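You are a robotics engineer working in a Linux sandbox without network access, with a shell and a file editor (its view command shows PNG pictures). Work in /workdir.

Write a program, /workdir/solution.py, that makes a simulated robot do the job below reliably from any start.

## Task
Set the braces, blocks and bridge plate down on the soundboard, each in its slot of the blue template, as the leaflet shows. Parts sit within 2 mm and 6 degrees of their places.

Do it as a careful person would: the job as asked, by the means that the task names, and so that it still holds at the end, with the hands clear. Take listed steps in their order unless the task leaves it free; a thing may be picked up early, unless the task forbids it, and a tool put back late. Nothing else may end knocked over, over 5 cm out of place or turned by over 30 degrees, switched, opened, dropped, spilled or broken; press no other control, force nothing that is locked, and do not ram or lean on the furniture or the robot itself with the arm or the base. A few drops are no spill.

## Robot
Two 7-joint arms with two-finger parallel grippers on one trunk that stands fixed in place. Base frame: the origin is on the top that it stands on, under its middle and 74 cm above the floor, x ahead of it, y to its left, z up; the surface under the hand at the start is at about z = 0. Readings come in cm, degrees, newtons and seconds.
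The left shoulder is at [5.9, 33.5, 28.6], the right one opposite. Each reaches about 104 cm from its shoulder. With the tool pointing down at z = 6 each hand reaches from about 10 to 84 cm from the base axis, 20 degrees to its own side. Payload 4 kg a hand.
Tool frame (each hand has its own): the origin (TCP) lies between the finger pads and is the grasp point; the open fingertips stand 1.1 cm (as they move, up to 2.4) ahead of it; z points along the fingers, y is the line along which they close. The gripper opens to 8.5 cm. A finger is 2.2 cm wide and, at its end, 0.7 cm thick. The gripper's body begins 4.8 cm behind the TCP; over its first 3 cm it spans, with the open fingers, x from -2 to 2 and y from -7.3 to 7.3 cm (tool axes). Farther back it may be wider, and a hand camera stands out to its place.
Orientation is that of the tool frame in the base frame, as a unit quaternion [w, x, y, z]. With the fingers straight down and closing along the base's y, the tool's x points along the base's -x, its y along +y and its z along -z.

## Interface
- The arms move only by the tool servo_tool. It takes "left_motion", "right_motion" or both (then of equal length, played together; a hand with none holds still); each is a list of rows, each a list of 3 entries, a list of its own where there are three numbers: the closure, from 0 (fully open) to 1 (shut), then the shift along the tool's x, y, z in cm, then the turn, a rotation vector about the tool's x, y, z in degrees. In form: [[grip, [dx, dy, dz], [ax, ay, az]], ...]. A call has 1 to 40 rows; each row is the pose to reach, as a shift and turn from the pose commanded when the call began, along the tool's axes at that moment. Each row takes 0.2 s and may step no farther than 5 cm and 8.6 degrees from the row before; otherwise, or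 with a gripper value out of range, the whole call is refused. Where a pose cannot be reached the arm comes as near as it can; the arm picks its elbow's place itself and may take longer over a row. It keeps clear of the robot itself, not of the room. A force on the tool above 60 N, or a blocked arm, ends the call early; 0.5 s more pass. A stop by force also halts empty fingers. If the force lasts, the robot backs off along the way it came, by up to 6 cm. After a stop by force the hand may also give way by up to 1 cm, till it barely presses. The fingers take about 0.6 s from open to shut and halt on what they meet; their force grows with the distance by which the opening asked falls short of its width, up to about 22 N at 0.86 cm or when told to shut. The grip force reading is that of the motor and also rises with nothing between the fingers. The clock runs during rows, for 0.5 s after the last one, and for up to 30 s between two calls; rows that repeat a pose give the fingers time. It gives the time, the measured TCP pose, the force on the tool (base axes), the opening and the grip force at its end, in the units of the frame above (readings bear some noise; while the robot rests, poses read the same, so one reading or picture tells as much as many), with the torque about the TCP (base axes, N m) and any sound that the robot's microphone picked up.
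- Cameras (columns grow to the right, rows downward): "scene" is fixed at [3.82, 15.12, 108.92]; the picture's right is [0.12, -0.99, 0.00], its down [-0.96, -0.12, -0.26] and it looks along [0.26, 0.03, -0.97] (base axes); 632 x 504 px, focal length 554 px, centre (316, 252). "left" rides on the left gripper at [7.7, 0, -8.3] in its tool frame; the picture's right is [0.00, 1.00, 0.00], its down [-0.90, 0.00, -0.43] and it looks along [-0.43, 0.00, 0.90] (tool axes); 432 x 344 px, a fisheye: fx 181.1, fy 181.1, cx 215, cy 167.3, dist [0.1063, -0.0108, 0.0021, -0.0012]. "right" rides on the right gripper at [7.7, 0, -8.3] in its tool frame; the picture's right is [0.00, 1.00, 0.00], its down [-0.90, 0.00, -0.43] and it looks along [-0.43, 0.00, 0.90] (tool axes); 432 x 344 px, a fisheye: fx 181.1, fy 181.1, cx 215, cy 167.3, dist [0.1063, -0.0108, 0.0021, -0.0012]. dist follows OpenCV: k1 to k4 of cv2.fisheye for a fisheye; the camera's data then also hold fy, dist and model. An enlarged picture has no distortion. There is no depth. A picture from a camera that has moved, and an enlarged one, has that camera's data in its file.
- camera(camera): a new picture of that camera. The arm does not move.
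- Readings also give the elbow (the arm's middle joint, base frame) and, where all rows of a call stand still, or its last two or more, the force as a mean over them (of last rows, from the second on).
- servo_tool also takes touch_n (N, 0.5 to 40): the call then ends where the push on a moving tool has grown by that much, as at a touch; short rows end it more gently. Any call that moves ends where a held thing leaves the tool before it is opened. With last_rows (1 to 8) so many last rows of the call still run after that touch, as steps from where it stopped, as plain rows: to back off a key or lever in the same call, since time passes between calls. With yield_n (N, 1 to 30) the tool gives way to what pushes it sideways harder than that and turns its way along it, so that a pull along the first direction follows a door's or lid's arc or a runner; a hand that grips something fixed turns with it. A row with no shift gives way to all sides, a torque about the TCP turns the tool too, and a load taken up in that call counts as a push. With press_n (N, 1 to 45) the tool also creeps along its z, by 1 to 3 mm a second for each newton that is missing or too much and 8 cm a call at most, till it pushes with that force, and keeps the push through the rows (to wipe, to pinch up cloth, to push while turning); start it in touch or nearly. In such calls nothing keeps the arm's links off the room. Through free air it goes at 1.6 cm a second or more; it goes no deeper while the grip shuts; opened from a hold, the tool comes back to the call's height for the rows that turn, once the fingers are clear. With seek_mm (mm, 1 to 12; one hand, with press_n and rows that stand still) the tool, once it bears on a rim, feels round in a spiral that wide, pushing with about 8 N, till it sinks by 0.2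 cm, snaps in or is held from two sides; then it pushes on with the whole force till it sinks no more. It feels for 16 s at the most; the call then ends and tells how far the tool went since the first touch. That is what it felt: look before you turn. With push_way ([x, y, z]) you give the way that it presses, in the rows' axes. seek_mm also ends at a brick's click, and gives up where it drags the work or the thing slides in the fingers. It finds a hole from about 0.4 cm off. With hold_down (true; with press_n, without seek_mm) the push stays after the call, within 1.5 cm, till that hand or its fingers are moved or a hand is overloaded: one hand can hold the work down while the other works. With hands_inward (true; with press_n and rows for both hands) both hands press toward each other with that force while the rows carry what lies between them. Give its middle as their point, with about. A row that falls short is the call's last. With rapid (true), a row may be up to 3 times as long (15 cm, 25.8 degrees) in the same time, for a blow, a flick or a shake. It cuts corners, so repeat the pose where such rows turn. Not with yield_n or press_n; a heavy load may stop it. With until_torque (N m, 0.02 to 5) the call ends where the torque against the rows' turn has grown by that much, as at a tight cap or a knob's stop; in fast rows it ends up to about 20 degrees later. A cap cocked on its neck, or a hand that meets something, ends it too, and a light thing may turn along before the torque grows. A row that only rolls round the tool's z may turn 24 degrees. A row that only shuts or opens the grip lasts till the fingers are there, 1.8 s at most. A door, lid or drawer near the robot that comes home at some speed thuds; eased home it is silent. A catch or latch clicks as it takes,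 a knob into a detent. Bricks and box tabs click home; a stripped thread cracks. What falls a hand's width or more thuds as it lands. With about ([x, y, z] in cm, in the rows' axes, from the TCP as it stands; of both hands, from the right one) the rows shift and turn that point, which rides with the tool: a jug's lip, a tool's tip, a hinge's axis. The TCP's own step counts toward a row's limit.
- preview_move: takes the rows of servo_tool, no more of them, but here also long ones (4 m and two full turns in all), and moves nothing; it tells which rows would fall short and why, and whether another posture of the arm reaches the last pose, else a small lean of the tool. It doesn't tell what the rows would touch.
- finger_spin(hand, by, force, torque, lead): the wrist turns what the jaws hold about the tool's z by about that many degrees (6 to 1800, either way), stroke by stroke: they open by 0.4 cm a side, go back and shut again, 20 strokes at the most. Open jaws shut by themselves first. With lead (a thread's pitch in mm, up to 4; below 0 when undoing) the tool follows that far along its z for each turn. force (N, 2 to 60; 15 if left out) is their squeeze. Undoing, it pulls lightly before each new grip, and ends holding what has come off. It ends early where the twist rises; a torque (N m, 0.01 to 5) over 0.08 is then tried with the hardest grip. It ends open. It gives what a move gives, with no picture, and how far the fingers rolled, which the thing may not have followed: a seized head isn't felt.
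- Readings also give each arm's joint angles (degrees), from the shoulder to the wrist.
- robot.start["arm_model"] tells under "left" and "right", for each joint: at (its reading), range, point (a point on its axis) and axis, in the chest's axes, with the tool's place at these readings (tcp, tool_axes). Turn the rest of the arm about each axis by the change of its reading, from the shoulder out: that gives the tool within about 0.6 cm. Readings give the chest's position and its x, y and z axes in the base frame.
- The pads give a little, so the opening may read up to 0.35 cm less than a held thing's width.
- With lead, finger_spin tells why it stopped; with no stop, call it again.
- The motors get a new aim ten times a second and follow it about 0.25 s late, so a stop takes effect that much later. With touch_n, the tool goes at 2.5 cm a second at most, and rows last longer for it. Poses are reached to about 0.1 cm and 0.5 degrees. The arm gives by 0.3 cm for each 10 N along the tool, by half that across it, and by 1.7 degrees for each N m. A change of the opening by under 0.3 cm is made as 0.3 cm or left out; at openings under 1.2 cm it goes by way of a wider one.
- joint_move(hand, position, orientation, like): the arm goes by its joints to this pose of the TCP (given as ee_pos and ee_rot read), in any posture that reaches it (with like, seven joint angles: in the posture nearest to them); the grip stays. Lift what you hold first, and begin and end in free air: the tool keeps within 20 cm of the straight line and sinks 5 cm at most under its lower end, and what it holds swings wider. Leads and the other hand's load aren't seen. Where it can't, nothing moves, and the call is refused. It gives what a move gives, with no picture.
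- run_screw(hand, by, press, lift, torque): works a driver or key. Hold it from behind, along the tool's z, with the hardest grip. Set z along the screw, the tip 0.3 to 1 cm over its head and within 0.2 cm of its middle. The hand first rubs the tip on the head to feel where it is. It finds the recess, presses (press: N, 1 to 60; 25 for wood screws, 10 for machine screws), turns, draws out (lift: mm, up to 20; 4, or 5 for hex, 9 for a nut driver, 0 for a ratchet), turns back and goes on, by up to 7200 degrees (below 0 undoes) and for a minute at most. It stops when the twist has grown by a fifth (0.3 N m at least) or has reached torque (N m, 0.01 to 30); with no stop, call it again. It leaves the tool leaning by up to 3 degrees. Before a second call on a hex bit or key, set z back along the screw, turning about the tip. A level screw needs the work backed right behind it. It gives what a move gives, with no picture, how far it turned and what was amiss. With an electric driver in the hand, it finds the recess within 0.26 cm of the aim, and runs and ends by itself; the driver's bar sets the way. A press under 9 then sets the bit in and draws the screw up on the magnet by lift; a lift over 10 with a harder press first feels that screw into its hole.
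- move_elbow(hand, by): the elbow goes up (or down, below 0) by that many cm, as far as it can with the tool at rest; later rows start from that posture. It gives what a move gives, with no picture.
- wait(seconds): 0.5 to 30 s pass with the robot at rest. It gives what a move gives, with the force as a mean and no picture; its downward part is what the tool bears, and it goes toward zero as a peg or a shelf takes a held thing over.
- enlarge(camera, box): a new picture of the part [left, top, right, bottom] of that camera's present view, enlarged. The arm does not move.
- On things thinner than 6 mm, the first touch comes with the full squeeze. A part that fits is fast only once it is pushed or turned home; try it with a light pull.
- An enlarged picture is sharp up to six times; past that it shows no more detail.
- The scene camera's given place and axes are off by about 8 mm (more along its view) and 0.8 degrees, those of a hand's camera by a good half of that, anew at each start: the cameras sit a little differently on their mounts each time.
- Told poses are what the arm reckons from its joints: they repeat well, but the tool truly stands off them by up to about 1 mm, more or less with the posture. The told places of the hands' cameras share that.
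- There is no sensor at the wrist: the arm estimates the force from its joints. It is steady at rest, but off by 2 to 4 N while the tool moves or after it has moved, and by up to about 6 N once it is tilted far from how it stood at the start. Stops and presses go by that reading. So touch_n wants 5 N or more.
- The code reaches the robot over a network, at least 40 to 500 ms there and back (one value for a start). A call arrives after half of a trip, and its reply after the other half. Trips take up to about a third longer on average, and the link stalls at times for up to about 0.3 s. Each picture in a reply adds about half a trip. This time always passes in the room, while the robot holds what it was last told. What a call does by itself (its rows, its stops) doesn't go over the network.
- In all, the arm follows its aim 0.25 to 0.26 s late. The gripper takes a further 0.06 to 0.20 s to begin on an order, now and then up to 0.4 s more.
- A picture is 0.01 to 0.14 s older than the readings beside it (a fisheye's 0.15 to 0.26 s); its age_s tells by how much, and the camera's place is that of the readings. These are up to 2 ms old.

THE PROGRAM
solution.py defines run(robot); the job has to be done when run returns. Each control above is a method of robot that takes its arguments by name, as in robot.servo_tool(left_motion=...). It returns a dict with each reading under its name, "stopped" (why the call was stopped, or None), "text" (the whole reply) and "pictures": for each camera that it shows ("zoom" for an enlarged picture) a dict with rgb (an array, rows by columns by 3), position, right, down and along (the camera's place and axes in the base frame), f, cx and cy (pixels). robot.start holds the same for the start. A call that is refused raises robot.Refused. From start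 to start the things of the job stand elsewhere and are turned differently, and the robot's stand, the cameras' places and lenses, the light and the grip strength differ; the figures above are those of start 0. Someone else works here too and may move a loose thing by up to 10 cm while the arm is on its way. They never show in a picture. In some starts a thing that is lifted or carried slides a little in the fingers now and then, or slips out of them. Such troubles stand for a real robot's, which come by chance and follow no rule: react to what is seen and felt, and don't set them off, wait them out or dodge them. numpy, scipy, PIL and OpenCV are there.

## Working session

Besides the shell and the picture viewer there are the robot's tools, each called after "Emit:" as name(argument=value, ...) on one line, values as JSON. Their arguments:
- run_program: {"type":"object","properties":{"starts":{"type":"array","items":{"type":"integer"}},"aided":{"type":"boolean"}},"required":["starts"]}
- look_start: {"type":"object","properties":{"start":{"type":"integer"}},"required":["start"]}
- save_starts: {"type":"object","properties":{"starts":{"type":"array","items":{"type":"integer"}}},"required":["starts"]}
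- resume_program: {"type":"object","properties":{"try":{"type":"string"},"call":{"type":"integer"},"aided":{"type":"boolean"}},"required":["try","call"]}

Start 0 reads:
clock: 0.0
left_ee_pos: [35.52, 45.44, 34.98]
left_ee_rot: [0.001, -0.001, 1.0, 0.0]
left_force: [0.0, 0.0, 0.0]
left_wrist_torque: [0.0, 0.0, 0.0]
left_gripper_width: 8.51
left_grasp_force: 0.1
left_joint angles: [-13.0, 1.0, 10.3, 97.7, -0.2, 81.3, -156.7]
left_elbow: [6.71, 33.69, 70.7]
right_ee_pos: [37.33, 4.81, 24.19]
right_ee_rot: [0.001, 0.001, 1.0, 0.001]
right_force: [0.0, 0.0, 0.0]
right_wrist_torque: [0.0, 0.0, 0.0]
right_gripper_width: 8.51
right_grasp_force: 0.0
right_joint angles: [50.4, 27.6, 0.4, 82.4, -0.2, 70.0, 129.9]
right_elbow: [18.83, -18.3, 65.9]
chest position: [0.02, -0.02, 28.6]
chest axes: [[1.0, 0.0004, 0.0], [-0.0004, 1.0, 0.0], [0.0, 0.0, 1.0]]
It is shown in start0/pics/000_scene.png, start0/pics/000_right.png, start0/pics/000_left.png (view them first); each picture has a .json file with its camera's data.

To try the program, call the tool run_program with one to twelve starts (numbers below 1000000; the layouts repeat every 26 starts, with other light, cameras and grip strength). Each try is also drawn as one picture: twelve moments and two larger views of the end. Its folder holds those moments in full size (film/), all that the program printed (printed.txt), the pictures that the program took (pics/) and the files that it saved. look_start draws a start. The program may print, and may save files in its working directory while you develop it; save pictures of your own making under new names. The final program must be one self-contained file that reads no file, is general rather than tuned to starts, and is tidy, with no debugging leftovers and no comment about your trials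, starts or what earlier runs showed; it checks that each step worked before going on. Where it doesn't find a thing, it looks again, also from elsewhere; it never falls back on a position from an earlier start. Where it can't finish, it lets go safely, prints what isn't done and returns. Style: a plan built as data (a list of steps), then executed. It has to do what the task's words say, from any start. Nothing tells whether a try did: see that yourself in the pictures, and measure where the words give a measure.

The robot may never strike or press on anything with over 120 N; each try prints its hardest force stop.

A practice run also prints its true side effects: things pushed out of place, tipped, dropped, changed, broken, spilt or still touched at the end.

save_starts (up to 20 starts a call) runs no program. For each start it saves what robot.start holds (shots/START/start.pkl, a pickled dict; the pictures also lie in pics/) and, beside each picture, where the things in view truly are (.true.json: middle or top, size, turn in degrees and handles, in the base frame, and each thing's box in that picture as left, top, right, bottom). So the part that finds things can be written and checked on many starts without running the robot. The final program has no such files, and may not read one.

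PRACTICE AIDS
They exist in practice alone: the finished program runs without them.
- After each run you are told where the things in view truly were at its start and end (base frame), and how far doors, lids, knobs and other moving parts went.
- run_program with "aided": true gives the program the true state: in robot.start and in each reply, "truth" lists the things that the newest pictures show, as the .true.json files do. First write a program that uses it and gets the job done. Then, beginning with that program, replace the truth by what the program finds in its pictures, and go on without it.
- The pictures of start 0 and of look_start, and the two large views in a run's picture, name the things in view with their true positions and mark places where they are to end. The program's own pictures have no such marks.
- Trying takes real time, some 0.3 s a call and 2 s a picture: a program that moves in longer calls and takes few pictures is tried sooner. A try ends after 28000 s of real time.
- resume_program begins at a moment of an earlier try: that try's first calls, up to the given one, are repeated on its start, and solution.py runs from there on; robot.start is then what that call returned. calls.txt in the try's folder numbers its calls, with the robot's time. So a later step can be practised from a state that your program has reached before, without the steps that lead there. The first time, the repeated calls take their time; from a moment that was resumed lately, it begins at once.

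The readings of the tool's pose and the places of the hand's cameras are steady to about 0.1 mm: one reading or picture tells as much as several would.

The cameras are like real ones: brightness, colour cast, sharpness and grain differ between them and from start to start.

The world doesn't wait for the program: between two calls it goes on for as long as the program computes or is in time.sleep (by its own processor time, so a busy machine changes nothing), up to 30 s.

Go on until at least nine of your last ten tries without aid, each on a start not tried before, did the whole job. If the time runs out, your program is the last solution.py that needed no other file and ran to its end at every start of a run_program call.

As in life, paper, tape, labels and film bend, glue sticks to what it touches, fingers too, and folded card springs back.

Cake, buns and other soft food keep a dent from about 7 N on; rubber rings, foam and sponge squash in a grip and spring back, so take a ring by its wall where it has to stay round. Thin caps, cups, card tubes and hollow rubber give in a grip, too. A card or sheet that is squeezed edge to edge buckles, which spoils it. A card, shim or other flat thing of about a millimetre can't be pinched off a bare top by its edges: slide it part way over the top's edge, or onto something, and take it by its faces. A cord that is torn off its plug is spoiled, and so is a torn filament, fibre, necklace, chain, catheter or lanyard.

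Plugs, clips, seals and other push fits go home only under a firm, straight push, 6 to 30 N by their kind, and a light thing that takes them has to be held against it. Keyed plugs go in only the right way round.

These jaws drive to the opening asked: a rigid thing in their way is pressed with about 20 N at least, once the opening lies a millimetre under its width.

```bash
cd /workdir; ls -laR . | head -50; cat start0/pics/*.json
```

```text
.:
total 16
drwxr-xr-x  4 agent agent 4096 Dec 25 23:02 .
drwxr-xr-x 22 root  root  4096 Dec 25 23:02 ..
drwxr-xr-x  2 agent agent 4096 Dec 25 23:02 pics
drwxr-xr-x  3 agent agent 4096 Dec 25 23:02 start0

./pics:
total 8
drwxr-xr-x 2 agent agent 4096 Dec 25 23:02 .
drwxr-xr-x 4 agent agent 4096 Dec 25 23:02 ..

./start0:
total 12
drwxr-xr-x 3 agent agent 4096 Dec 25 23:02 .
drwxr-xr-x 4 agent agent 4096 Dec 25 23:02 ..
drwxr-xr-x 2 agent agent 4096 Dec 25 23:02 pics

./start0/pics:
total 1048
drwxr-xr-x 2 agent agent   4096 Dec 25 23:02 .
drwxr-xr-x 3 agent agent   4096 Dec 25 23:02 ..
-rw-r--r-- 1 agent agent    269 Jan  1  1970 000_left.json
-rw-r--r-- 1 agent agent 255317 Jan  1  1970 000_left.png
-rw-r--r-- 1 agent agent    270 Jan  1  1970 000_right.json
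-rw-r--r-- 1 agent agent 249300 Jan  1  1970 000_right.png
-rw-r--r-- 1 agent agent    195 Jan  1  1970 000_scene.json
-rw-r--r-- 1 agent agent 543435 Jan  1  1970 000_scene.png
{"position": [27.69, 45.46, 43.3], "right": [-0.0002, 1.0, -0.001], "down": [0.9021, 0.0006, 0.4315], "along": [0.4314, -0.0008, -0.9021], "f": 181.1, "cx": 215.0, "cy": 167.3, "fy": 181.1, "dist": [0.1063, -0.0108, 0.0021, -0.0012], "model": "fisheye", "age_s": 0.191}{"position": [29.62, 4.84, 32.42], "right": [0.0025, 1.0, -0.0001], "down": [0.9022, -0.0022, 0.4315], "along": [0.4315, -0.0011, -0.9022], "f": 181.1, "cx": 215.0, "cy": 167.3, "fy": 181.1, "dist": [0.1063, -0.0108, 0.0021, -0.0012], "model": "fisheye", "age_s": 0.198}{"position": [3.82, 15.12, 108.92], "right": [0.1208, -0.9927, 0.0], "down": [-0.9587, -0.1167, -0.2595], "along": [0.2576, 0.0313, -0.9657], "f": 553.7, "cx": 316.0, "cy": 252.0, "age_s": 0.037}
```

View /workdir/start0/pics/000_scene.png

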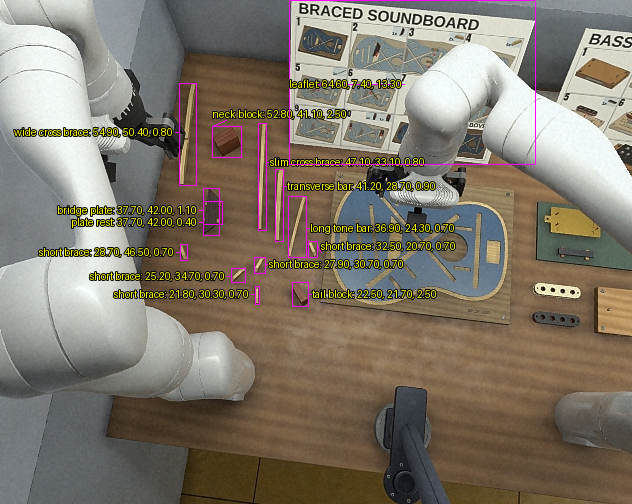

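View /workdir/start0/pics/000_right.png

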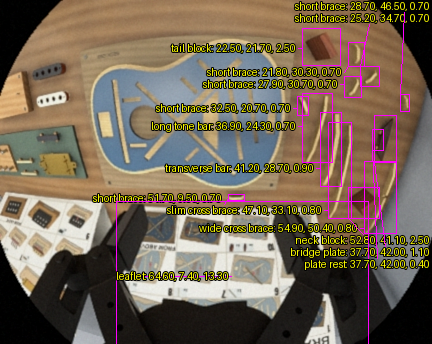

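View /workdir/start0/pics/000_left.png

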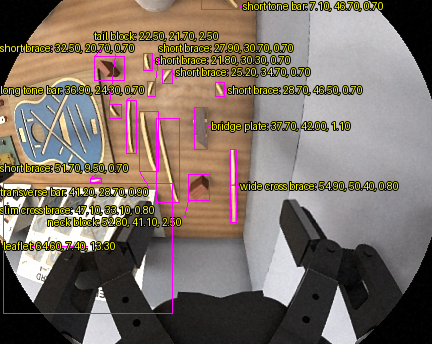

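Emit:
save_starts(starts=[0,1,2,3,4,5,6,7,8,9,10,11,12])

```text
shots/0: start.pkl, pics/000_scene.true.json, pics/000_right.true.json, pics/000_left.true.json
shots/1: start.pkl, pics/000_scene.true.json, pics/000_right.true.json, pics/000_left.true.json
shots/2: start.pkl, pics/000_scene.true.json, pics/000_right.true.json, pics/000_left.true.json
shots/3: start.pkl, pics/000_scene.true.json, pics/000_right.true.json, pics/000_left.true.json
shots/4: start.pkl, pics/000_scene.true.json, pics/000_right.true.json, pics/000_left.true.json
shots/5: start.pkl, pics/000_scene.true.json, pics/000_right.true.json, pics/000_left.true.json
shots/6: start.pkl, pics/000_scene.true.json, pics/000_right.true.json, pics/000_left.true.json
shots/7: start.pkl, pics/000_scene.true.json, pics/000_right.true.json, pics/000_left.true.json
shots/8: start.pkl, pics/000_scene.true.json, pics/000_right.true.json, pics/000_left.true.json
shots/9: start.pkl, pics/000_scene.true.json, pics/000_right.true.json, pics/000_left.true.json
shots/10: start.pkl, pics/000_scene.true.json, pics/000_right.true.json, pics/000_left.true.json
shots/11: start.pkl, pics/000_scene.true.json, pics/000_right.true.json, pics/000_left.true.json
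shots/12: start.pkl, pics/000_scene.true.json, pics/000_right.true.json, pics/000_left.true.json
```

Emit:
look_start(start=1)

```text
clock: 0.0
left_ee_pos: [41.05, 35.54, 32.48]
left_ee_rot: [0.0, 0.0, 1.0, 0.0]
left_force: [0.0, 0.0, 0.0]
left_wrist_torque: [0.0, 0.0, 0.0]
left_gripper_width: 8.53
left_grasp_force: 0.0
left_joint angles: [13.6, 5.9, 20.2, 97.2, -2.1, 77.2, -173.0]
left_elbow: [10.6, 32.49, 70.41]
right_ee_pos: [37.69, -0.16, 28.67]
right_ee_rot: [0.0, 0.0, 1.0, 0.0]
right_force: [0.0, 0.0, 0.0]
right_wrist_torque: [0.0, 0.0, 0.0]
right_gripper_width: 8.53
right_grasp_force: 0.0
right_joint angles: [44.0, 21.4, -2.7, 83.7, 1.1, 74.9, 133.1]
right_elbow: [17.41, -22.8, 67.8]
chest position: [0.01, -0.01, 28.58]
chest axes: [[1.0, 0.0004, 0.0], [-0.0004, 1.0, 0.0], [0.0, 0.0, 1.0]]
pictures: runs/002_start1/pics/000_scene.png, runs/002_start1/pics/000_right.png, runs/002_start1/pics/000_left.png
```

```bash
cd /workdir; ls shots/0 shots/0/pics; cat shots/0/pics/000_scene.true.json; echo; cat shots/0/pics/000_right.true.json; echo; python3 -c "
import pickle
d=pickle.load(open('shots/0/start.pkl','rb'))
for k,v in d.items():
    if k!='pictures': print(k,v)
    else: print({c:{a:(b if a!='rgb' else b.shape) for a,b in p.items()} for c,p in v.items()})
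"; nproc; free -g; python3 -c "import cv2,scipy,numpy;print(cv2.__version__,scipy.__version__,numpy.__version__)"; pip list 2>/dev/null
```

```text
shots/0:
pics
start.pkl

shots/0/pics:
000_left.json
000_left.png
000_left.true.json
000_right.json
000_right.png
000_right.true.json
000_scene.json
000_scene.png
000_scene.true.json
{"time_s": 0.0, "things": [{"name": "wide cross brace", "centre": [54.9, 50.4, 0.8], "size": [23.8, 0.9, 1.5], "yaw": -176.0, "tilt": 0, "foot_top_z": [0.0, 1.5], "box": [179, 83, 196, 185]}, {"name": "slim cross brace", "centre": [47.1, 33.1, 0.8], "size": [23.8, 0.7, 1.5], "yaw": 6.0, "tilt": 0, "foot_top_z": [0.0, 1.5], "box": [258, 123, 266, 230]}, {"name": "transverse bar", "centre": [41.2, 28.7, 0.9], "size": [15.6, 0.9, 1.7], "yaw": 5.0, "tilt": 0, "foot_top_z": [0.0, 1.7], "box": [275, 169, 283, 241]}, {"name": "long tone bar", "centre": [36.9, 24.3, 0.7], "size": [13.3, 0.6, 1.4], "yaw": -6.0, "tilt": 0, "foot_top_z": [0.0, 1.4], "box": [288, 196, 306, 257]}, {"name": "short tone bar", "centre": [7.1, 46.7, 0.7], "size": [10.0, 0.6, 1.4], "yaw": -133.0, "tilt": 0, "foot_top_z": [0.0, 1.4]}, {"name": "short brace", "centre": [51.7, 9.5, 0.7], "size": [3.4, 0.6, 1.3], "yaw": 95.0, "tilt": 0, "foot_top_z": [0.0, 1.3]}, {"name": "short brace", "centre": [21.8, 30.3, 0.7], "size": [3.4, 0.6, 1.3], "yaw": -173.0, "tilt": 0, "foot_top_z": [0.0, 1.3], "box": [255, 286, 259, 304]}, {"name": "short brace", "centre": [25.2, 34.7, 0.7], "size": [3.4, 0.6, 1.3], "yaw": -39.0, "tilt": 0, "foot_top_z": [0.0, 1.3], "box": [231, 268, 245, 282]}, {"name": "short brace", "centre": [28.7, 46.5, 0.7], "size": [3.4, 0.6, 1.3], "yaw": 26.0, "tilt": 0, "foot_top_z": [0.0, 1.3], "box": [180, 244, 187, 260]}, {"name": "short brace", "centre": [32.5, 20.7, 0.7],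 "size": [3.4, 0.6, 1.3], "yaw": 29.0, "tilt": 0, "foot_top_z": [0.0, 1.3], "box": [308, 241, 317, 257]}, {"name": "short brace", "centre": [27.9, 30.7, 0.7], "size": [3.4, 0.6, 1.3], "yaw": -22.0, "tilt": 0, "foot_top_z": [0.0, 1.3], "box": [254, 257, 265, 273]}, {"name": "neck block", "centre": [52.8, 41.1, 2.5], "size": [2.6, 4.6, 5.0], "yaw": 39.0, "tilt": 0, "foot_top_z": [0.0, 5.0], "box": [212, 126, 241, 157]}, {"name": "tail block", "centre": [22.5, 21.7, 2.5], "size": [1.4, 3.8, 5.0], "yaw": -53.0, "tilt": 0, "foot_top_z": [0.0, 5.0], "box": [292, 282, 308, 306]}, {"name": "bridge plate", "centre": [37.7, 42.0, 1.1], "size": [2.4, 10.4, 0.5], "yaw": -87.0, "tilt": 0, "foot_top_z": [0.8, 1.3], "box": [203, 188, 219, 235]}, {"name": "leaflet", "centre": [64.6, 7.4, 13.3], "size": [42.0, 19.3, 26.5], "yaw": -90.0, "tilt": 0, "foot_top_z": [0.0, 26.5], "box": [289, 0, 535, 164]}, {"name": "plate rest", "centre": [37.7, 42.0, 0.4], "size": [3.2, 4.4, 0.8], "yaw": -87.0, "tilt": 0, "foot_top_z": [0.0, 0.8], "box": [203, 201, 222, 224]}]}
{"time_s": 0.0, "things": [{"name": "wide cross brace", "centre": [54.9, 50.4, 0.8], "size": [23.8, 0.9, 1.5], "yaw": -176.0, "tilt": 0, "foot_top_z": [0.0, 1.5], "box": [364, 161, 396, 233]}, {"name": "slim cross brace", "centre": [47.1, 33.1, 0.8], "size": [23.8, 0.7, 1.5], "yaw": 6.0, "tilt": 0, "foot_top_z": [0.0, 1.5], "box": [328, 122, 351, 218]}, {"name": "transverse bar", "centre": [41.2, 28.7, 0.9], "size": [15.6, 0.9, 1.7], "yaw": 5.0, "tilt": 0, "foot_top_z": [0.0, 1.7], "box": [320, 112, 341, 186]}, {"name": "long tone bar", "centre": [36.9, 24.3, 0.7], "size": [13.3, 0.6, 1.4], "yaw": -6.0, "tilt": 0, "foot_top_z": [0.0, 1.4], "box": [302, 93, 332, 162]}, {"name": "short tone bar", "centre": [7.1, 46.7, 0.7], "size": [10.0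, 0.6, 1.4], "yaw": -133.0, "tilt": 0, "foot_top_z": [0.0, 1.4]}, {"name": "short brace", "centre": [51.7, 9.5, 0.7], "size": [3.4, 0.6, 1.3], "yaw": 95.0, "tilt": 0, "foot_top_z": [0.0, 1.3], "box": [228, 194, 244, 200]}, {"name": "short brace", "centre": [21.8, 30.3, 0.7], "size": [3.4, 0.6, 1.3], "yaw": -173.0, "tilt": 0, "foot_top_z": [0.0, 1.3], "box": [348, 42, 364, 66]}, {"name": "short brace", "centre": [25.2, 34.7, 0.7], "size": [3.4, 0.6, 1.3], "yaw": -39.0, "tilt": 0, "foot_top_z": [0.0, 1.3], "box": [360, 66, 379, 86]}, {"name": "short brace", "centre": [28.7, 46.5, 0.7], "size": [3.4, 0.6, 1.3], "yaw": 26.0, "tilt": 0, "foot_top_z": [0.0, 1.3], "box": [400, 94, 409, 111]}, {"name": "short brace", "centre": [32.5, 20.7, 0.7], "size": [3.4, 0.6, 1.3], "yaw": 29.0, "tilt": 0, "foot_top_z": [0.0, 1.3], "box": [297, 96, 308, 115]}, {"name": "short brace", "centre": [27.9, 30.7, 0.7], "size": [3.4, 0.6, 1.3], "yaw": -22.0, "tilt": 0, "foot_top_z": [0.0, 1.3], "box": [344, 76, 361, 97]}, {"name": "neck block", "centre": [52.8, 41.1, 2.5], "size": [2.6, 4.6, 5.0], "yaw": 39.0, "tilt": 0, "foot_top_z": [0.0, 5.0], "box": [348, 187, 379, 218]}, {"name": "tail block", "centre": [22.5, 21.7, 2.5], "size": [1.4, 3.8, 5.0], "yaw": -53.0, "tilt": 0, "foot_top_z": [0.0, 5.0], "box": [302, 28, 340, 65]}, {"name": "bridge plate", "centre": [37.7, 42.0, 1.1], "size": [2.4, 10.4, 0.5], "yaw": -87.0, "tilt": 0, "foot_top_z": [0.8, 1.3], "box": [374, 115, 396, 162]}, {"name": "leaflet", "centre": [64.6, 7.4, 13.3], "size": [42.0, 19.3, 26.5], "yaw": -90.0, "tilt": 0, "foot_top_z": [0.0, 26.5], "box": [116, 201, 368, 357]}, {"name": "plate rest", "centre": [37.7, 42.0, 0.4], "size": [3.2, 4.4, 0.8], "yaw": -87.0, "tilt": 0, "foot_top_z": [0.0, 0.8], "box": [372, 129, 383, 150]}]}
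stopped None
text clock: 0.0
left_ee_pos: [35.52, 45.44, 34.98]
left_ee_rot: [0.001, -0.001, 1.0, 0.0]
left_force: [0.0, 0.0, 0.0]
left_wrist_torque: [0.0, 0.0, 0.0]
left_gripper_width: 8.51
left_grasp_force: 0.1
left_joint angles: [-13.0, 1.0, 10.3, 97.7, -0.2, 81.3, -156.7]
left_elbow: [6.71, 33.69, 70.7]
right_ee_pos: [37.33, 4.81, 24.19]
right_ee_rot: [0.001, 0.001, 1.0, 0.001]
right_force: [0.0, 0.0, 0.0]
right_wrist_torque: [0.0, 0.0, 0.0]
right_gripper_width: 8.51
right_grasp_force: 0.0
right_joint angles: [50.4, 27.6, 0.4, 82.4, -0.2, 70.0, 129.9]
right_elbow: [18.83, -18.3, 65.9]
chest position: [0.02, -0.02, 28.6]
chest axes: [[1.0, 0.0004, 0.0], [-0.0004, 1.0, 0.0], [0.0, 0.0, 1.0]]
clock 0.0
left_ee_pos [35.52, 45.44, 34.98]
left_ee_rot [0.001, -0.001, 1.0, 0.0]
left_force [0.0, 0.0, 0.0]
left_wrist_torque [0.0, 0.0, 0.0]
left_gripper_width 8.51
left_grasp_force 0.1
left_joint angles [-13.0, 1.0, 10.3, 97.7, -0.2, 81.3, -156.7]
left_elbow [6.71, 33.69, 70.7]
right_ee_pos [37.33, 4.81, 24.19]
right_ee_rot [0.001, 0.001, 1.0, 0.001]
right_force [0.0, 0.0, 0.0]
right_wrist_torque [0.0, 0.0, 0.0]
right_gripper_width 8.51
right_grasp_force 0.0
right_joint angles [50.4, 27.6, 0.4, 82.4, -0.2, 70.0, 129.9]
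right_elbow [18.83, -18.3, 65.9]
chest position [0.02, -0.02, 28.6]
chest axes [[1.0, 0.0004, 0.0], [-0.0004, 1.0, 0.0], [0.0, 0.0, 1.0]]
{'scene': {'position': array([  3.82,  15.12, 108.92]), 'right': array([ 0.1208, -0.9927,  0.    ]), 'down': array([-0.9587, -0.1167, -0.2595]), 'along': array([ 0.2576,  0.0313, -0.9657]), 'f': 553.7, 'cx': 316.0, 'cy': 252.0, 'age_s': 0.037, 'rgb': (504, 632, 3)}, 'right': {'position': array([29.62,  4.84, 32.42]), 'right': array([ 2.5e-03,  1.0e+00, -1.0e-04]), 'down': array([ 0.9022, -0.0022,  0.4315]), 'along': array([ 0.4315, -0.0011, -0.9022]), 'f': 181.1, 'cx': 215.0, 'cy': 167.3, 'fy': 181.1, 'dist': array([ 0.1063, -0.0108,  0.0021, -0.0012]), 'model': 'fisheye', 'age_s': 0.198, 'rgb': (344, 432, 3)}, 'left': {'position': array([27.69, 45.46, 43.3 ]), 'right': array([-2.e-04,  1.e+00, -1.e-03]), 'down': array([9.021e-01, 6.000e-04, 4.315e-01]), 'along': array([ 4.314e-01, -8.000e-04, -9.021e-01]), 'f': 181.1, 'cx': 215.0, 'cy': 167.3, 'fy': 181.1, 'dist': array([ 0.1063, -0.0108,  0.0021, -0.0012]), 'model': 'fisheye', 'age_s': 0.191, 'rgb': (344, 432, 3)}}
arm_model {'left': {'at': [-12.98, 0.98, 10.33, 97.7, -0.18, 81.27, -156.71], 'range': [[-175.0, 175.0], [-126.0, 126.0], [-175.0, 175.0], [2.0, 145.0], [-175.0, 175.0], [-117.0, 117.0], [-175.0, 175.0]], 'point': [[6.0, 33.0, -12.83], [5.88, 33.52, 0.0], [6.09, 34.23, 21.04], [6.69, 33.72, 42.07], [25.86, 41.3, 38.93], [35.49, 45.43, 37.33], [35.51, 45.42, 20.59]], 'axis': [[0.0, 0.0, -1.0], [-0.2247, 0.9744, 0.0], [0.0167, 0.0039, 0.9999], [-0.3957, 0.9184, 0.0031], [0.9077, 0.3916, -0.1507], [-0.3962, 0.9182, -0.0001], [0.0011, 0.0004, -1.0]], 'slides': [False, False, False, False, False, False, False], 'tcp': [35.53, 45.43, 6.38], 'tool_axes': [[-1.0, -0.0008, -0.0011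], [-0.0008, 1.0, 0.0004], [0.0011, 0.0004, -1.0]]}, 'right': {'at': [50.44, 27.58, 0.41, 82.37, -0.19, 69.96, 129.87], 'range': [[-175.0, 175.0], [-126.0, 126.0], [-175.0, 175.0], [2.0, 145.0], [-175.0, 175.0], [-117.0, 117.0], [-175.0, 175.0]], 'point': [[6.0, -33.0, -12.83], [6.41, -33.34, 0.0], [13.11, -26.24, 18.65], [18.82, -18.32, 37.3], [30.93, -2.9, 30.18], [37.31, 4.74, 26.57], [37.32, 4.77, 9.82]], 'axis': [[0.0, 0.0, 1.0], [-0.771, 0.6369, 0.0], [-0.2949, -0.3569, -0.8864], [-0.7669, 0.6417, -0.0033], [-0.6041, -0.7202, 0.3412], [-0.7662, 0.6426, -0.0002], [-0.0012, -0.0012, 1.0]], 'slides': [False, False, False, False, False, False, False], 'tcp': [37.34, 4.79, -4.38], 'tool_axes': [[-1.0, 0.002, -0.0012], [0.002, 1.0, 0.0012], [0.0012, 0.0012, -1.0]]}}
2
               total        used        free      shared  buff/cache   available
Mem:               3           0           3           0           0           3
Swap:              0           0           0
4.12.0 1.16.1 2.3.5
```

View /workdir/runs/002_start1/pics/000_scene.png

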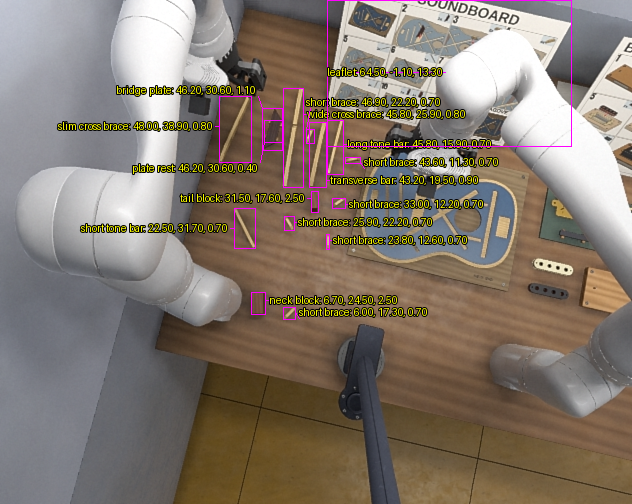

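Emit:
save_starts(starts=[13,14,15,16,17,18,19,20,21,22,23,24,25])

```text
shots/13: start.pkl, pics/000_scene.true.json, pics/000_right.true.json, pics/000_left.true.json
shots/14: start.pkl, pics/000_scene.true.json, pics/000_right.true.json, pics/000_left.true.json
shots/15: start.pkl, pics/000_scene.true.json, pics/000_right.true.json, pics/000_left.true.json
shots/16: start.pkl, pics/000_scene.true.json, pics/000_right.true.json, pics/000_left.true.json
shots/17: start.pkl, pics/000_scene.true.json, pics/000_right.true.json, pics/000_left.true.json
shots/18: start.pkl, pics/000_scene.true.json, pics/000_right.true.json, pics/000_left.true.json
shots/19: start.pkl, pics/000_scene.true.json, pics/000_right.true.json, pics/000_left.true.json
shots/20: start.pkl, pics/000_scene.true.json, pics/000_right.true.json, pics/000_left.true.json
shots/21: start.pkl, pics/000_scene.true.json, pics/000_right.true.json, pics/000_left.true.json
shots/22: start.pkl, pics/000_scene.true.json, pics/000_right.true.json, pics/000_left.true.json
shots/23: start.pkl, pics/000_scene.true.json, pics/000_right.true.json, pics/000_left.true.json
shots/24: start.pkl, pics/000_scene.true.json, pics/000_right.true.json, pics/000_left.true.json
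shots/25: start.pkl, pics/000_scene.true.json, pics/000_right.true.json, pics/000_left.true.json
```

```bash
cd /workdir; cat > /tmp/m.py <<'E'
import pickle,json,numpy as np,cv2
ims=[]
for s in range(13):
    d=pickle.load(open(f'shots/{s}/start.pkl','rb'))
    ims.append(d['pictures']['scene']['rgb'][:,:,::-1].copy())
    cv2.putText(ims[-1],str(s),(10,490),0,1,(0,0,255),2)
for k in range(2):
    a=ims[k*6:k*6+6]
    cv2.imwrite(f'/tmp/m{k}.png',np.vstack([np.hstack(a[:3]),np.hstack(a[3:])]))
E
python3 /tmp/m.py
```

```text
(no output)
```

View /tmp/m0.png

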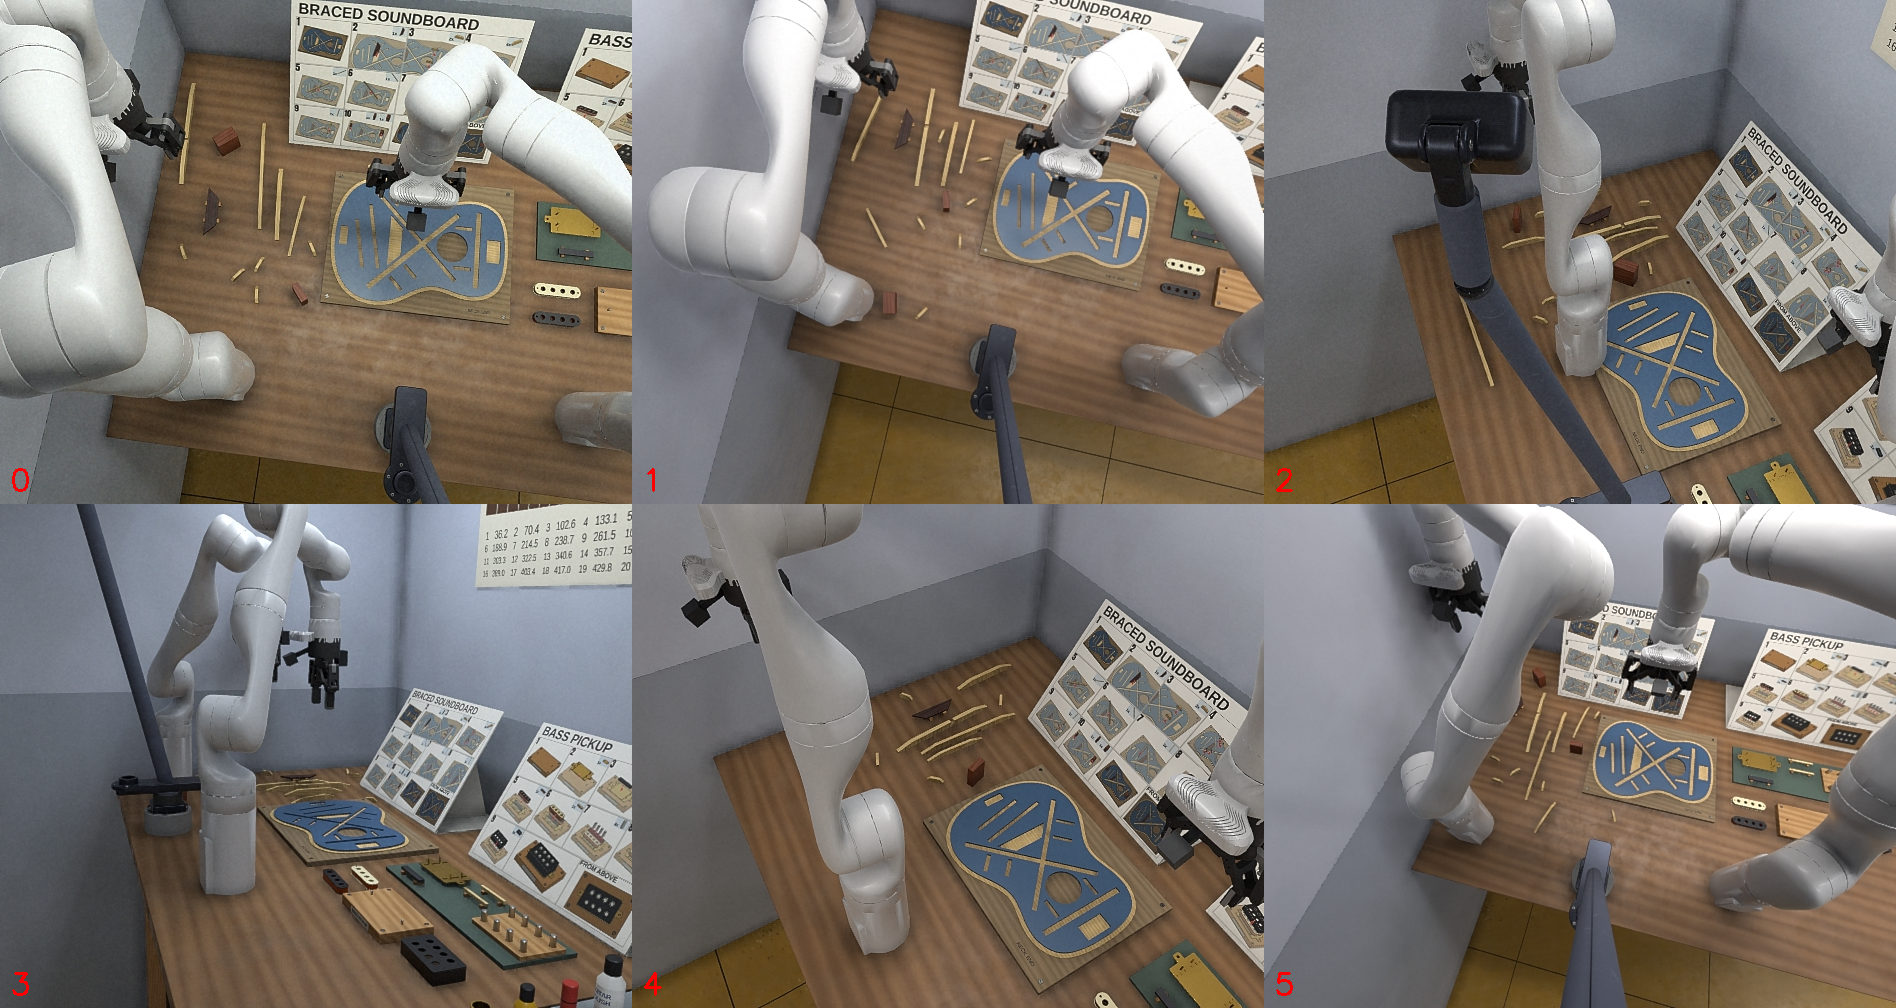

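```bash
cd /workdir; cat > /tmp/m.py <<'E'
import pickle,json,numpy as np,cv2
ims=[]
np.set_printoptions(precision=1,suppress=True,linewidth=200)
for s in range(26):
    d=pickle.load(open(f'shots/{s}/start.pkl','rb'))
    ims.append(d['pictures']['scene']['rgb'][:,:,::-1].copy())
    cv2.putText(ims[-1],str(s),(10,490),0,1,(0,0,255),2)
    T={}
    for c in ['scene','left','right']:
        t=json.load(open(f'shots/{s}/pics/000_{c}.true.json'))['things']
        for x in t: T[(x['name'],tuple(x['centre']))]=x
    am=d['arm_model']
    print(s,'L',d['left_ee_pos'],'R',d['right_ee_pos'],'chest',d['chest position'],d['chest axes'][0],'sh',am['left']['point'][0],am['right']['point'][0],'cam',d['pictures']['scene']['position'],len(T), [ (k[1],v['yaw']) for k,v in T.items() if k[0]=='leaflet'], d['pictures']['left']['rgb'].shape, d['pictures']['left']['f'],d['pictures']['left'].get('model'))
for k in range(4):
    a=ims[k*6:k*6+6]
    cv2.imwrite(f'/tmp/m{k}.png',np.vstack([np.hstack(a[:3]),np.hstack(a[3:])]))
E
python3 /tmp/m.py
```

```text
0 L [35.52, 45.44, 34.98] R [37.33, 4.81, 24.19] chest [0.02, -0.02, 28.6] [1.0, 0.0004, 0.0] sh [6.0, 33.0, -12.83] [6.0, -33.0, -12.83] cam [  3.8  15.1 108.9] 16 [((64.6, 7.4, 13.3), -90.0)] (344, 432, 3) 181.1 fisheye
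1 L [41.05, 35.54, 32.48] R [37.69, -0.16, 28.67] chest [0.01, -0.01, 28.58] [1.0, 0.0004, 0.0] sh [6.0, 33.0, -12.83] [6.0, -33.0, -12.83] cam [  6.9  12.6 113.6] 16 [((64.5, -1.1, 13.3), -90.0)] (344, 432, 3) 181.1 fisheye
2 L [6.19, 67.5, 33.86] R [37.61, 0.31, 28.63] chest [0.01, -0.01, 28.58] [1.0, 0.0, 0.0] sh [6.0, 33.0, -12.83] [6.0, -33.0, -12.83] cam [-20.6 -37.3 118. ] 16 [((49.1, -18.2, 13.3), -90.0)] (344, 432, 3) 181.1 fisheye
3 L [31.34, 33.61, 29.02] R [37.05, 6.65, 25.86] chest [-0.0, -0.02, 28.58] [1.0, 0.0004, 0.0] sh [6.0, 33.0, -12.83] [6.0, -33.0, -12.83] cam [ -19.5 -145.5   48.6] 16 [((64.1, 2.3, 13.3), -90.0)] (344, 432, 3) 181.1 fisheye
4 L [6.19, 67.65, 33.57] R [37.06, 6.59, 31.93] chest [0.01, -0.0, 28.57] [1.0, 0.0004, 0.0] sh [6.0, 33.0, -12.83] [6.0, -33.0, -12.83] cam [-5.2 -7.6 88.7] 16 [] (344, 432, 3) 181.1 fisheye
5 L [40.1, 36.71, 34.92] R [37.39, -4.0, 28.93] chest [-0.01, 0.01, 28.58] [1.0, 0.0004, 0.0] sh [6.0, 33.0, -12.83] [6.0, -33.0, -12.83] cam [-9.1  1.7 79.9] 16 [((64.2, 3.0, 13.3), -90.0)] (344, 432, 3) 181.1 fisheye
6 L [27.48, 36.84, 32.24] R [36.93, 7.17, 34.89] chest [-0.01, 0.0, 28.58] [1.0, 0.0, 0.0] sh [6.0, 33.0, -12.83] [6.0, -33.0, -12.83] cam [ -54.5 -142.3   42. ] 15 [((64.2, 0.2, 13.3), -92.0)] (344, 432, 3) 181.1 fisheye
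7 L [21.06, 31.17, 33.9] R [37.48, 3.21, 32.3] chest [-0.03, -0.0, 28.58] [1.0, 0.0, 0.0] sh [6.0, 33.0, -12.83] [6.0, -33.0, -12.83] cam [ 11.2  14.6 110.3] 16 [((64.7, 1.4, 13.3), -89.0)] (344, 432, 3) 181.1 fisheye
8 L [29.86, 45.43, 28.6] R [37.12, 5.92, 31.55] chest [-0.01, -0.02, 28.56] [1.0, 0.0004, 0.0] sh [6.0, 33.0, -12.83] [6.0, -33.0, -12.83] cam [-11.3  10.1 110. ] 16 [((63.3, 2.3, 13.3), -86.0)] (344, 432, 3) 181.1 fisheye
9 L [30.73, 34.15, 27.58] R [37.12, 6.09, 33.99] chest [-0.0, 0.01, 28.57] [1.0, 0.0004, 0.0] sh [6.0, 33.0, -12.83] [6.0, -33.0, -12.83] cam [-32.1 -50.5  68.7] 16 [((64.4, 9.2, 13.3), -91.0)] (344, 432, 3) 181.1 fisheye
10 L [27.53, 36.8, 27.88] R [37.57, -1.85, 29.28] chest [0.01, 0.01, 28.58] [1.0, 0.0004, 0.0] sh [6.0, 33.0, -12.83] [6.0, -33.0, -12.83] cam [-19.7 -97.1  88. ] 16 [((64.1, 2.3, 13.3), -90.0)] (344, 432, 3) 181.1 fisheye
11 L [31.2, 33.79, 33.72] R [37.39, 4.1, 29.86] chest [0.0, 0.02, 28.58] [1.0, 0.0, 0.0] sh [6.0, 33.0, -12.83] [6.0, -33.0, -12.83] cam [-20.4 -80.5 144.4] 15 [((64.1, 2.3, 13.3), -90.0)] (344, 432, 3) 181.1 fisheye
12 L [20.91, 31.26, 26.08] R [37.36, 4.51, 32.43] chest [0.01, -0.0, 28.58] [1.0, 0.0, 0.0] sh [6.0, 33.0, -12.83] [6.0, -33.0, -12.83] cam [-18.4 -87.4 149.8] 15 [((64.5, 4.2, 13.3), -90.0)] (344, 432, 3) 181.1 fisheye
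13 L [20.72, 31.41, 26.28] R [37.46, 3.68, 26.33] chest [0.01, 0.0, 28.58] [1.0, 0.0004, 0.0] sh [6.0, 33.0, -12.83] [6.0, -33.0, -12.83] cam [-25.9 -88.2  86.2] 16 [((64.1, 2.3, 13.3), -90.0)] (344, 432, 3) 181.1 fisheye
14 L [23.76, 29.24, 24.09] R [37.59, 2.34, 30.76] chest [0.0, 0.0, 28.6] [1.0, 0.0004, 0.0] sh [6.0, 33.0, -12.83] [6.0, -33.0, -12.83] cam [-16.2 -32.1  84.6] 16 [((64.5, 9.4, 13.3), -88.0)] (344, 432, 3) 181.1 fisheye
15 L [43.02, 45.63, 26.06] R [37.67, 0.37, 30.04] chest [-0.01, 0.0, 28.57] [1.0, 0.0004, 0.0] sh [6.0, 33.0, -12.83] [6.0, -33.0, -12.83] cam [ -7.2  -7.7 107.3] 16 [((63.2, 13.4, 13.3), -89.0)] (344, 432, 3) 181.1 fisheye
16 L [32.47, 32.57, 29.95] R [37.63, 1.83, 24.4] chest [-0.0, -0.02, 28.59] [1.0, 0.0, 0.0] sh [6.0, 33.0, -12.83] [6.0, -33.0, -12.83] cam [ -43.1 -146.4   41.5] 16 [((63.6, 6.1, 13.3), -91.0)] (344, 432, 3) 181.1 fisheye
17 L [27.72, 36.63, 26.87] R [37.58, 2.4, 24.08] chest [-0.01, 0.0, 28.59] [1.0, 0.0004, 0.0] sh [6.0, 33.0, -12.83] [6.0, -33.0, -12.83] cam [-163.9 -168.5   90.1] 16 [((62.5, 3.5, 13.3), -92.0)] (344, 432, 3) 181.1 fisheye
18 L [21.51, 30.91, 24.96] R [37.46, 3.5, 32.57] chest [-0.01, 0.01, 28.58] [1.0, 0.0, 0.0] sh [6.0, 33.0, -12.83] [6.0, -33.0, -12.83] cam [ -34.9 -105.6  123.6] 15 [((64.1, 2.3, 13.3), -90.0)] (344, 432, 3) 181.1 fisheye
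19 L [31.7, 33.27, 26.01] R [37.69, 0.09, 28.0] chest [-0.02, 0.01, 28.59] [1.0, 0.0004, 0.0] sh [6.0, 33.0, -12.83] [6.0, -33.0, -12.83] cam [ -89.4 -100.6   78. ] 16 [((63.1, -1.6, 13.3), -90.0)] (344, 432, 3) 181.1 fisheye
20 L [41.51, 35.09, 31.11] R [37.47, -3.3, 33.94] chest [0.0, -0.0, 28.57] [1.0, 0.0, 0.0] sh [6.0, 33.0, -12.83] [6.0, -33.0, -12.83] cam [-1.7 -5.1 99.7] 16 [((64.9, 3.5, 13.3), -90.0)] (344, 432, 3) 181.1 fisheye
21 L [26.8, 37.33, 25.41] R [45.12, 8.86, 28.26] chest [0.02, 0.01, 28.57] [1.0, 0.0, 0.0] sh [6.0, 33.0, -12.83] [6.0, -33.0, -12.83] cam [-23.6 -40.1  63.4] 16 [((63.9, 12.6, 13.3), -91.0)] (344, 432, 3) 181.1 fisheye
22 L [21.55, 30.84, 26.72] R [37.37, 4.5, 32.06] chest [0.0, -0.01, 28.56] [1.0, 0.0, 0.0] sh [6.0, 33.0, -12.83] [6.0, -33.0, -12.83] cam [ -34.9 -114.8  116.4] 15 [((64.7, 2.7, 13.3), -90.0)] (344, 432, 3) 181.1 fisheye
23 L [30.01, 45.31, 28.94] R [37.62, 1.18, 29.61] chest [-0.02, -0.01, 28.58] [1.0, 0.0, 0.0] sh [6.0, 33.0, -12.83] [6.0, -33.0, -12.83] cam [  3.1  14.2 108.5] 16 [((64.3, 15.5, 13.3), -92.0)] (344, 432, 3) 181.1 fisheye
24 L [32.39, 32.62, 28.4] R [37.37, 4.36, 27.47] chest [-0.01, 0.0, 28.59] [1.0, 0.0, 0.0] sh [6.0, 33.0, -12.83] [6.0, -33.0, -12.83] cam [  9.1 -79.5  37.4] 16 [((63.2, 1.8, 13.3), -89.0)] (344, 432, 3) 181.1 fisheye
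25 L [29.54, 35.28, 34.57] R [37.59, 1.33, 31.48] chest [-0.01, 0.0, 28.59] [1.0, 0.0, 0.0] sh [6.0, 33.0, -12.83] [6.0, -33.0, -12.83] cam [  3.2 -80.   31.6] 15 [((64.7, 2.7, 13.3), -90.0)] (344, 432, 3) 181.1 fisheye
```

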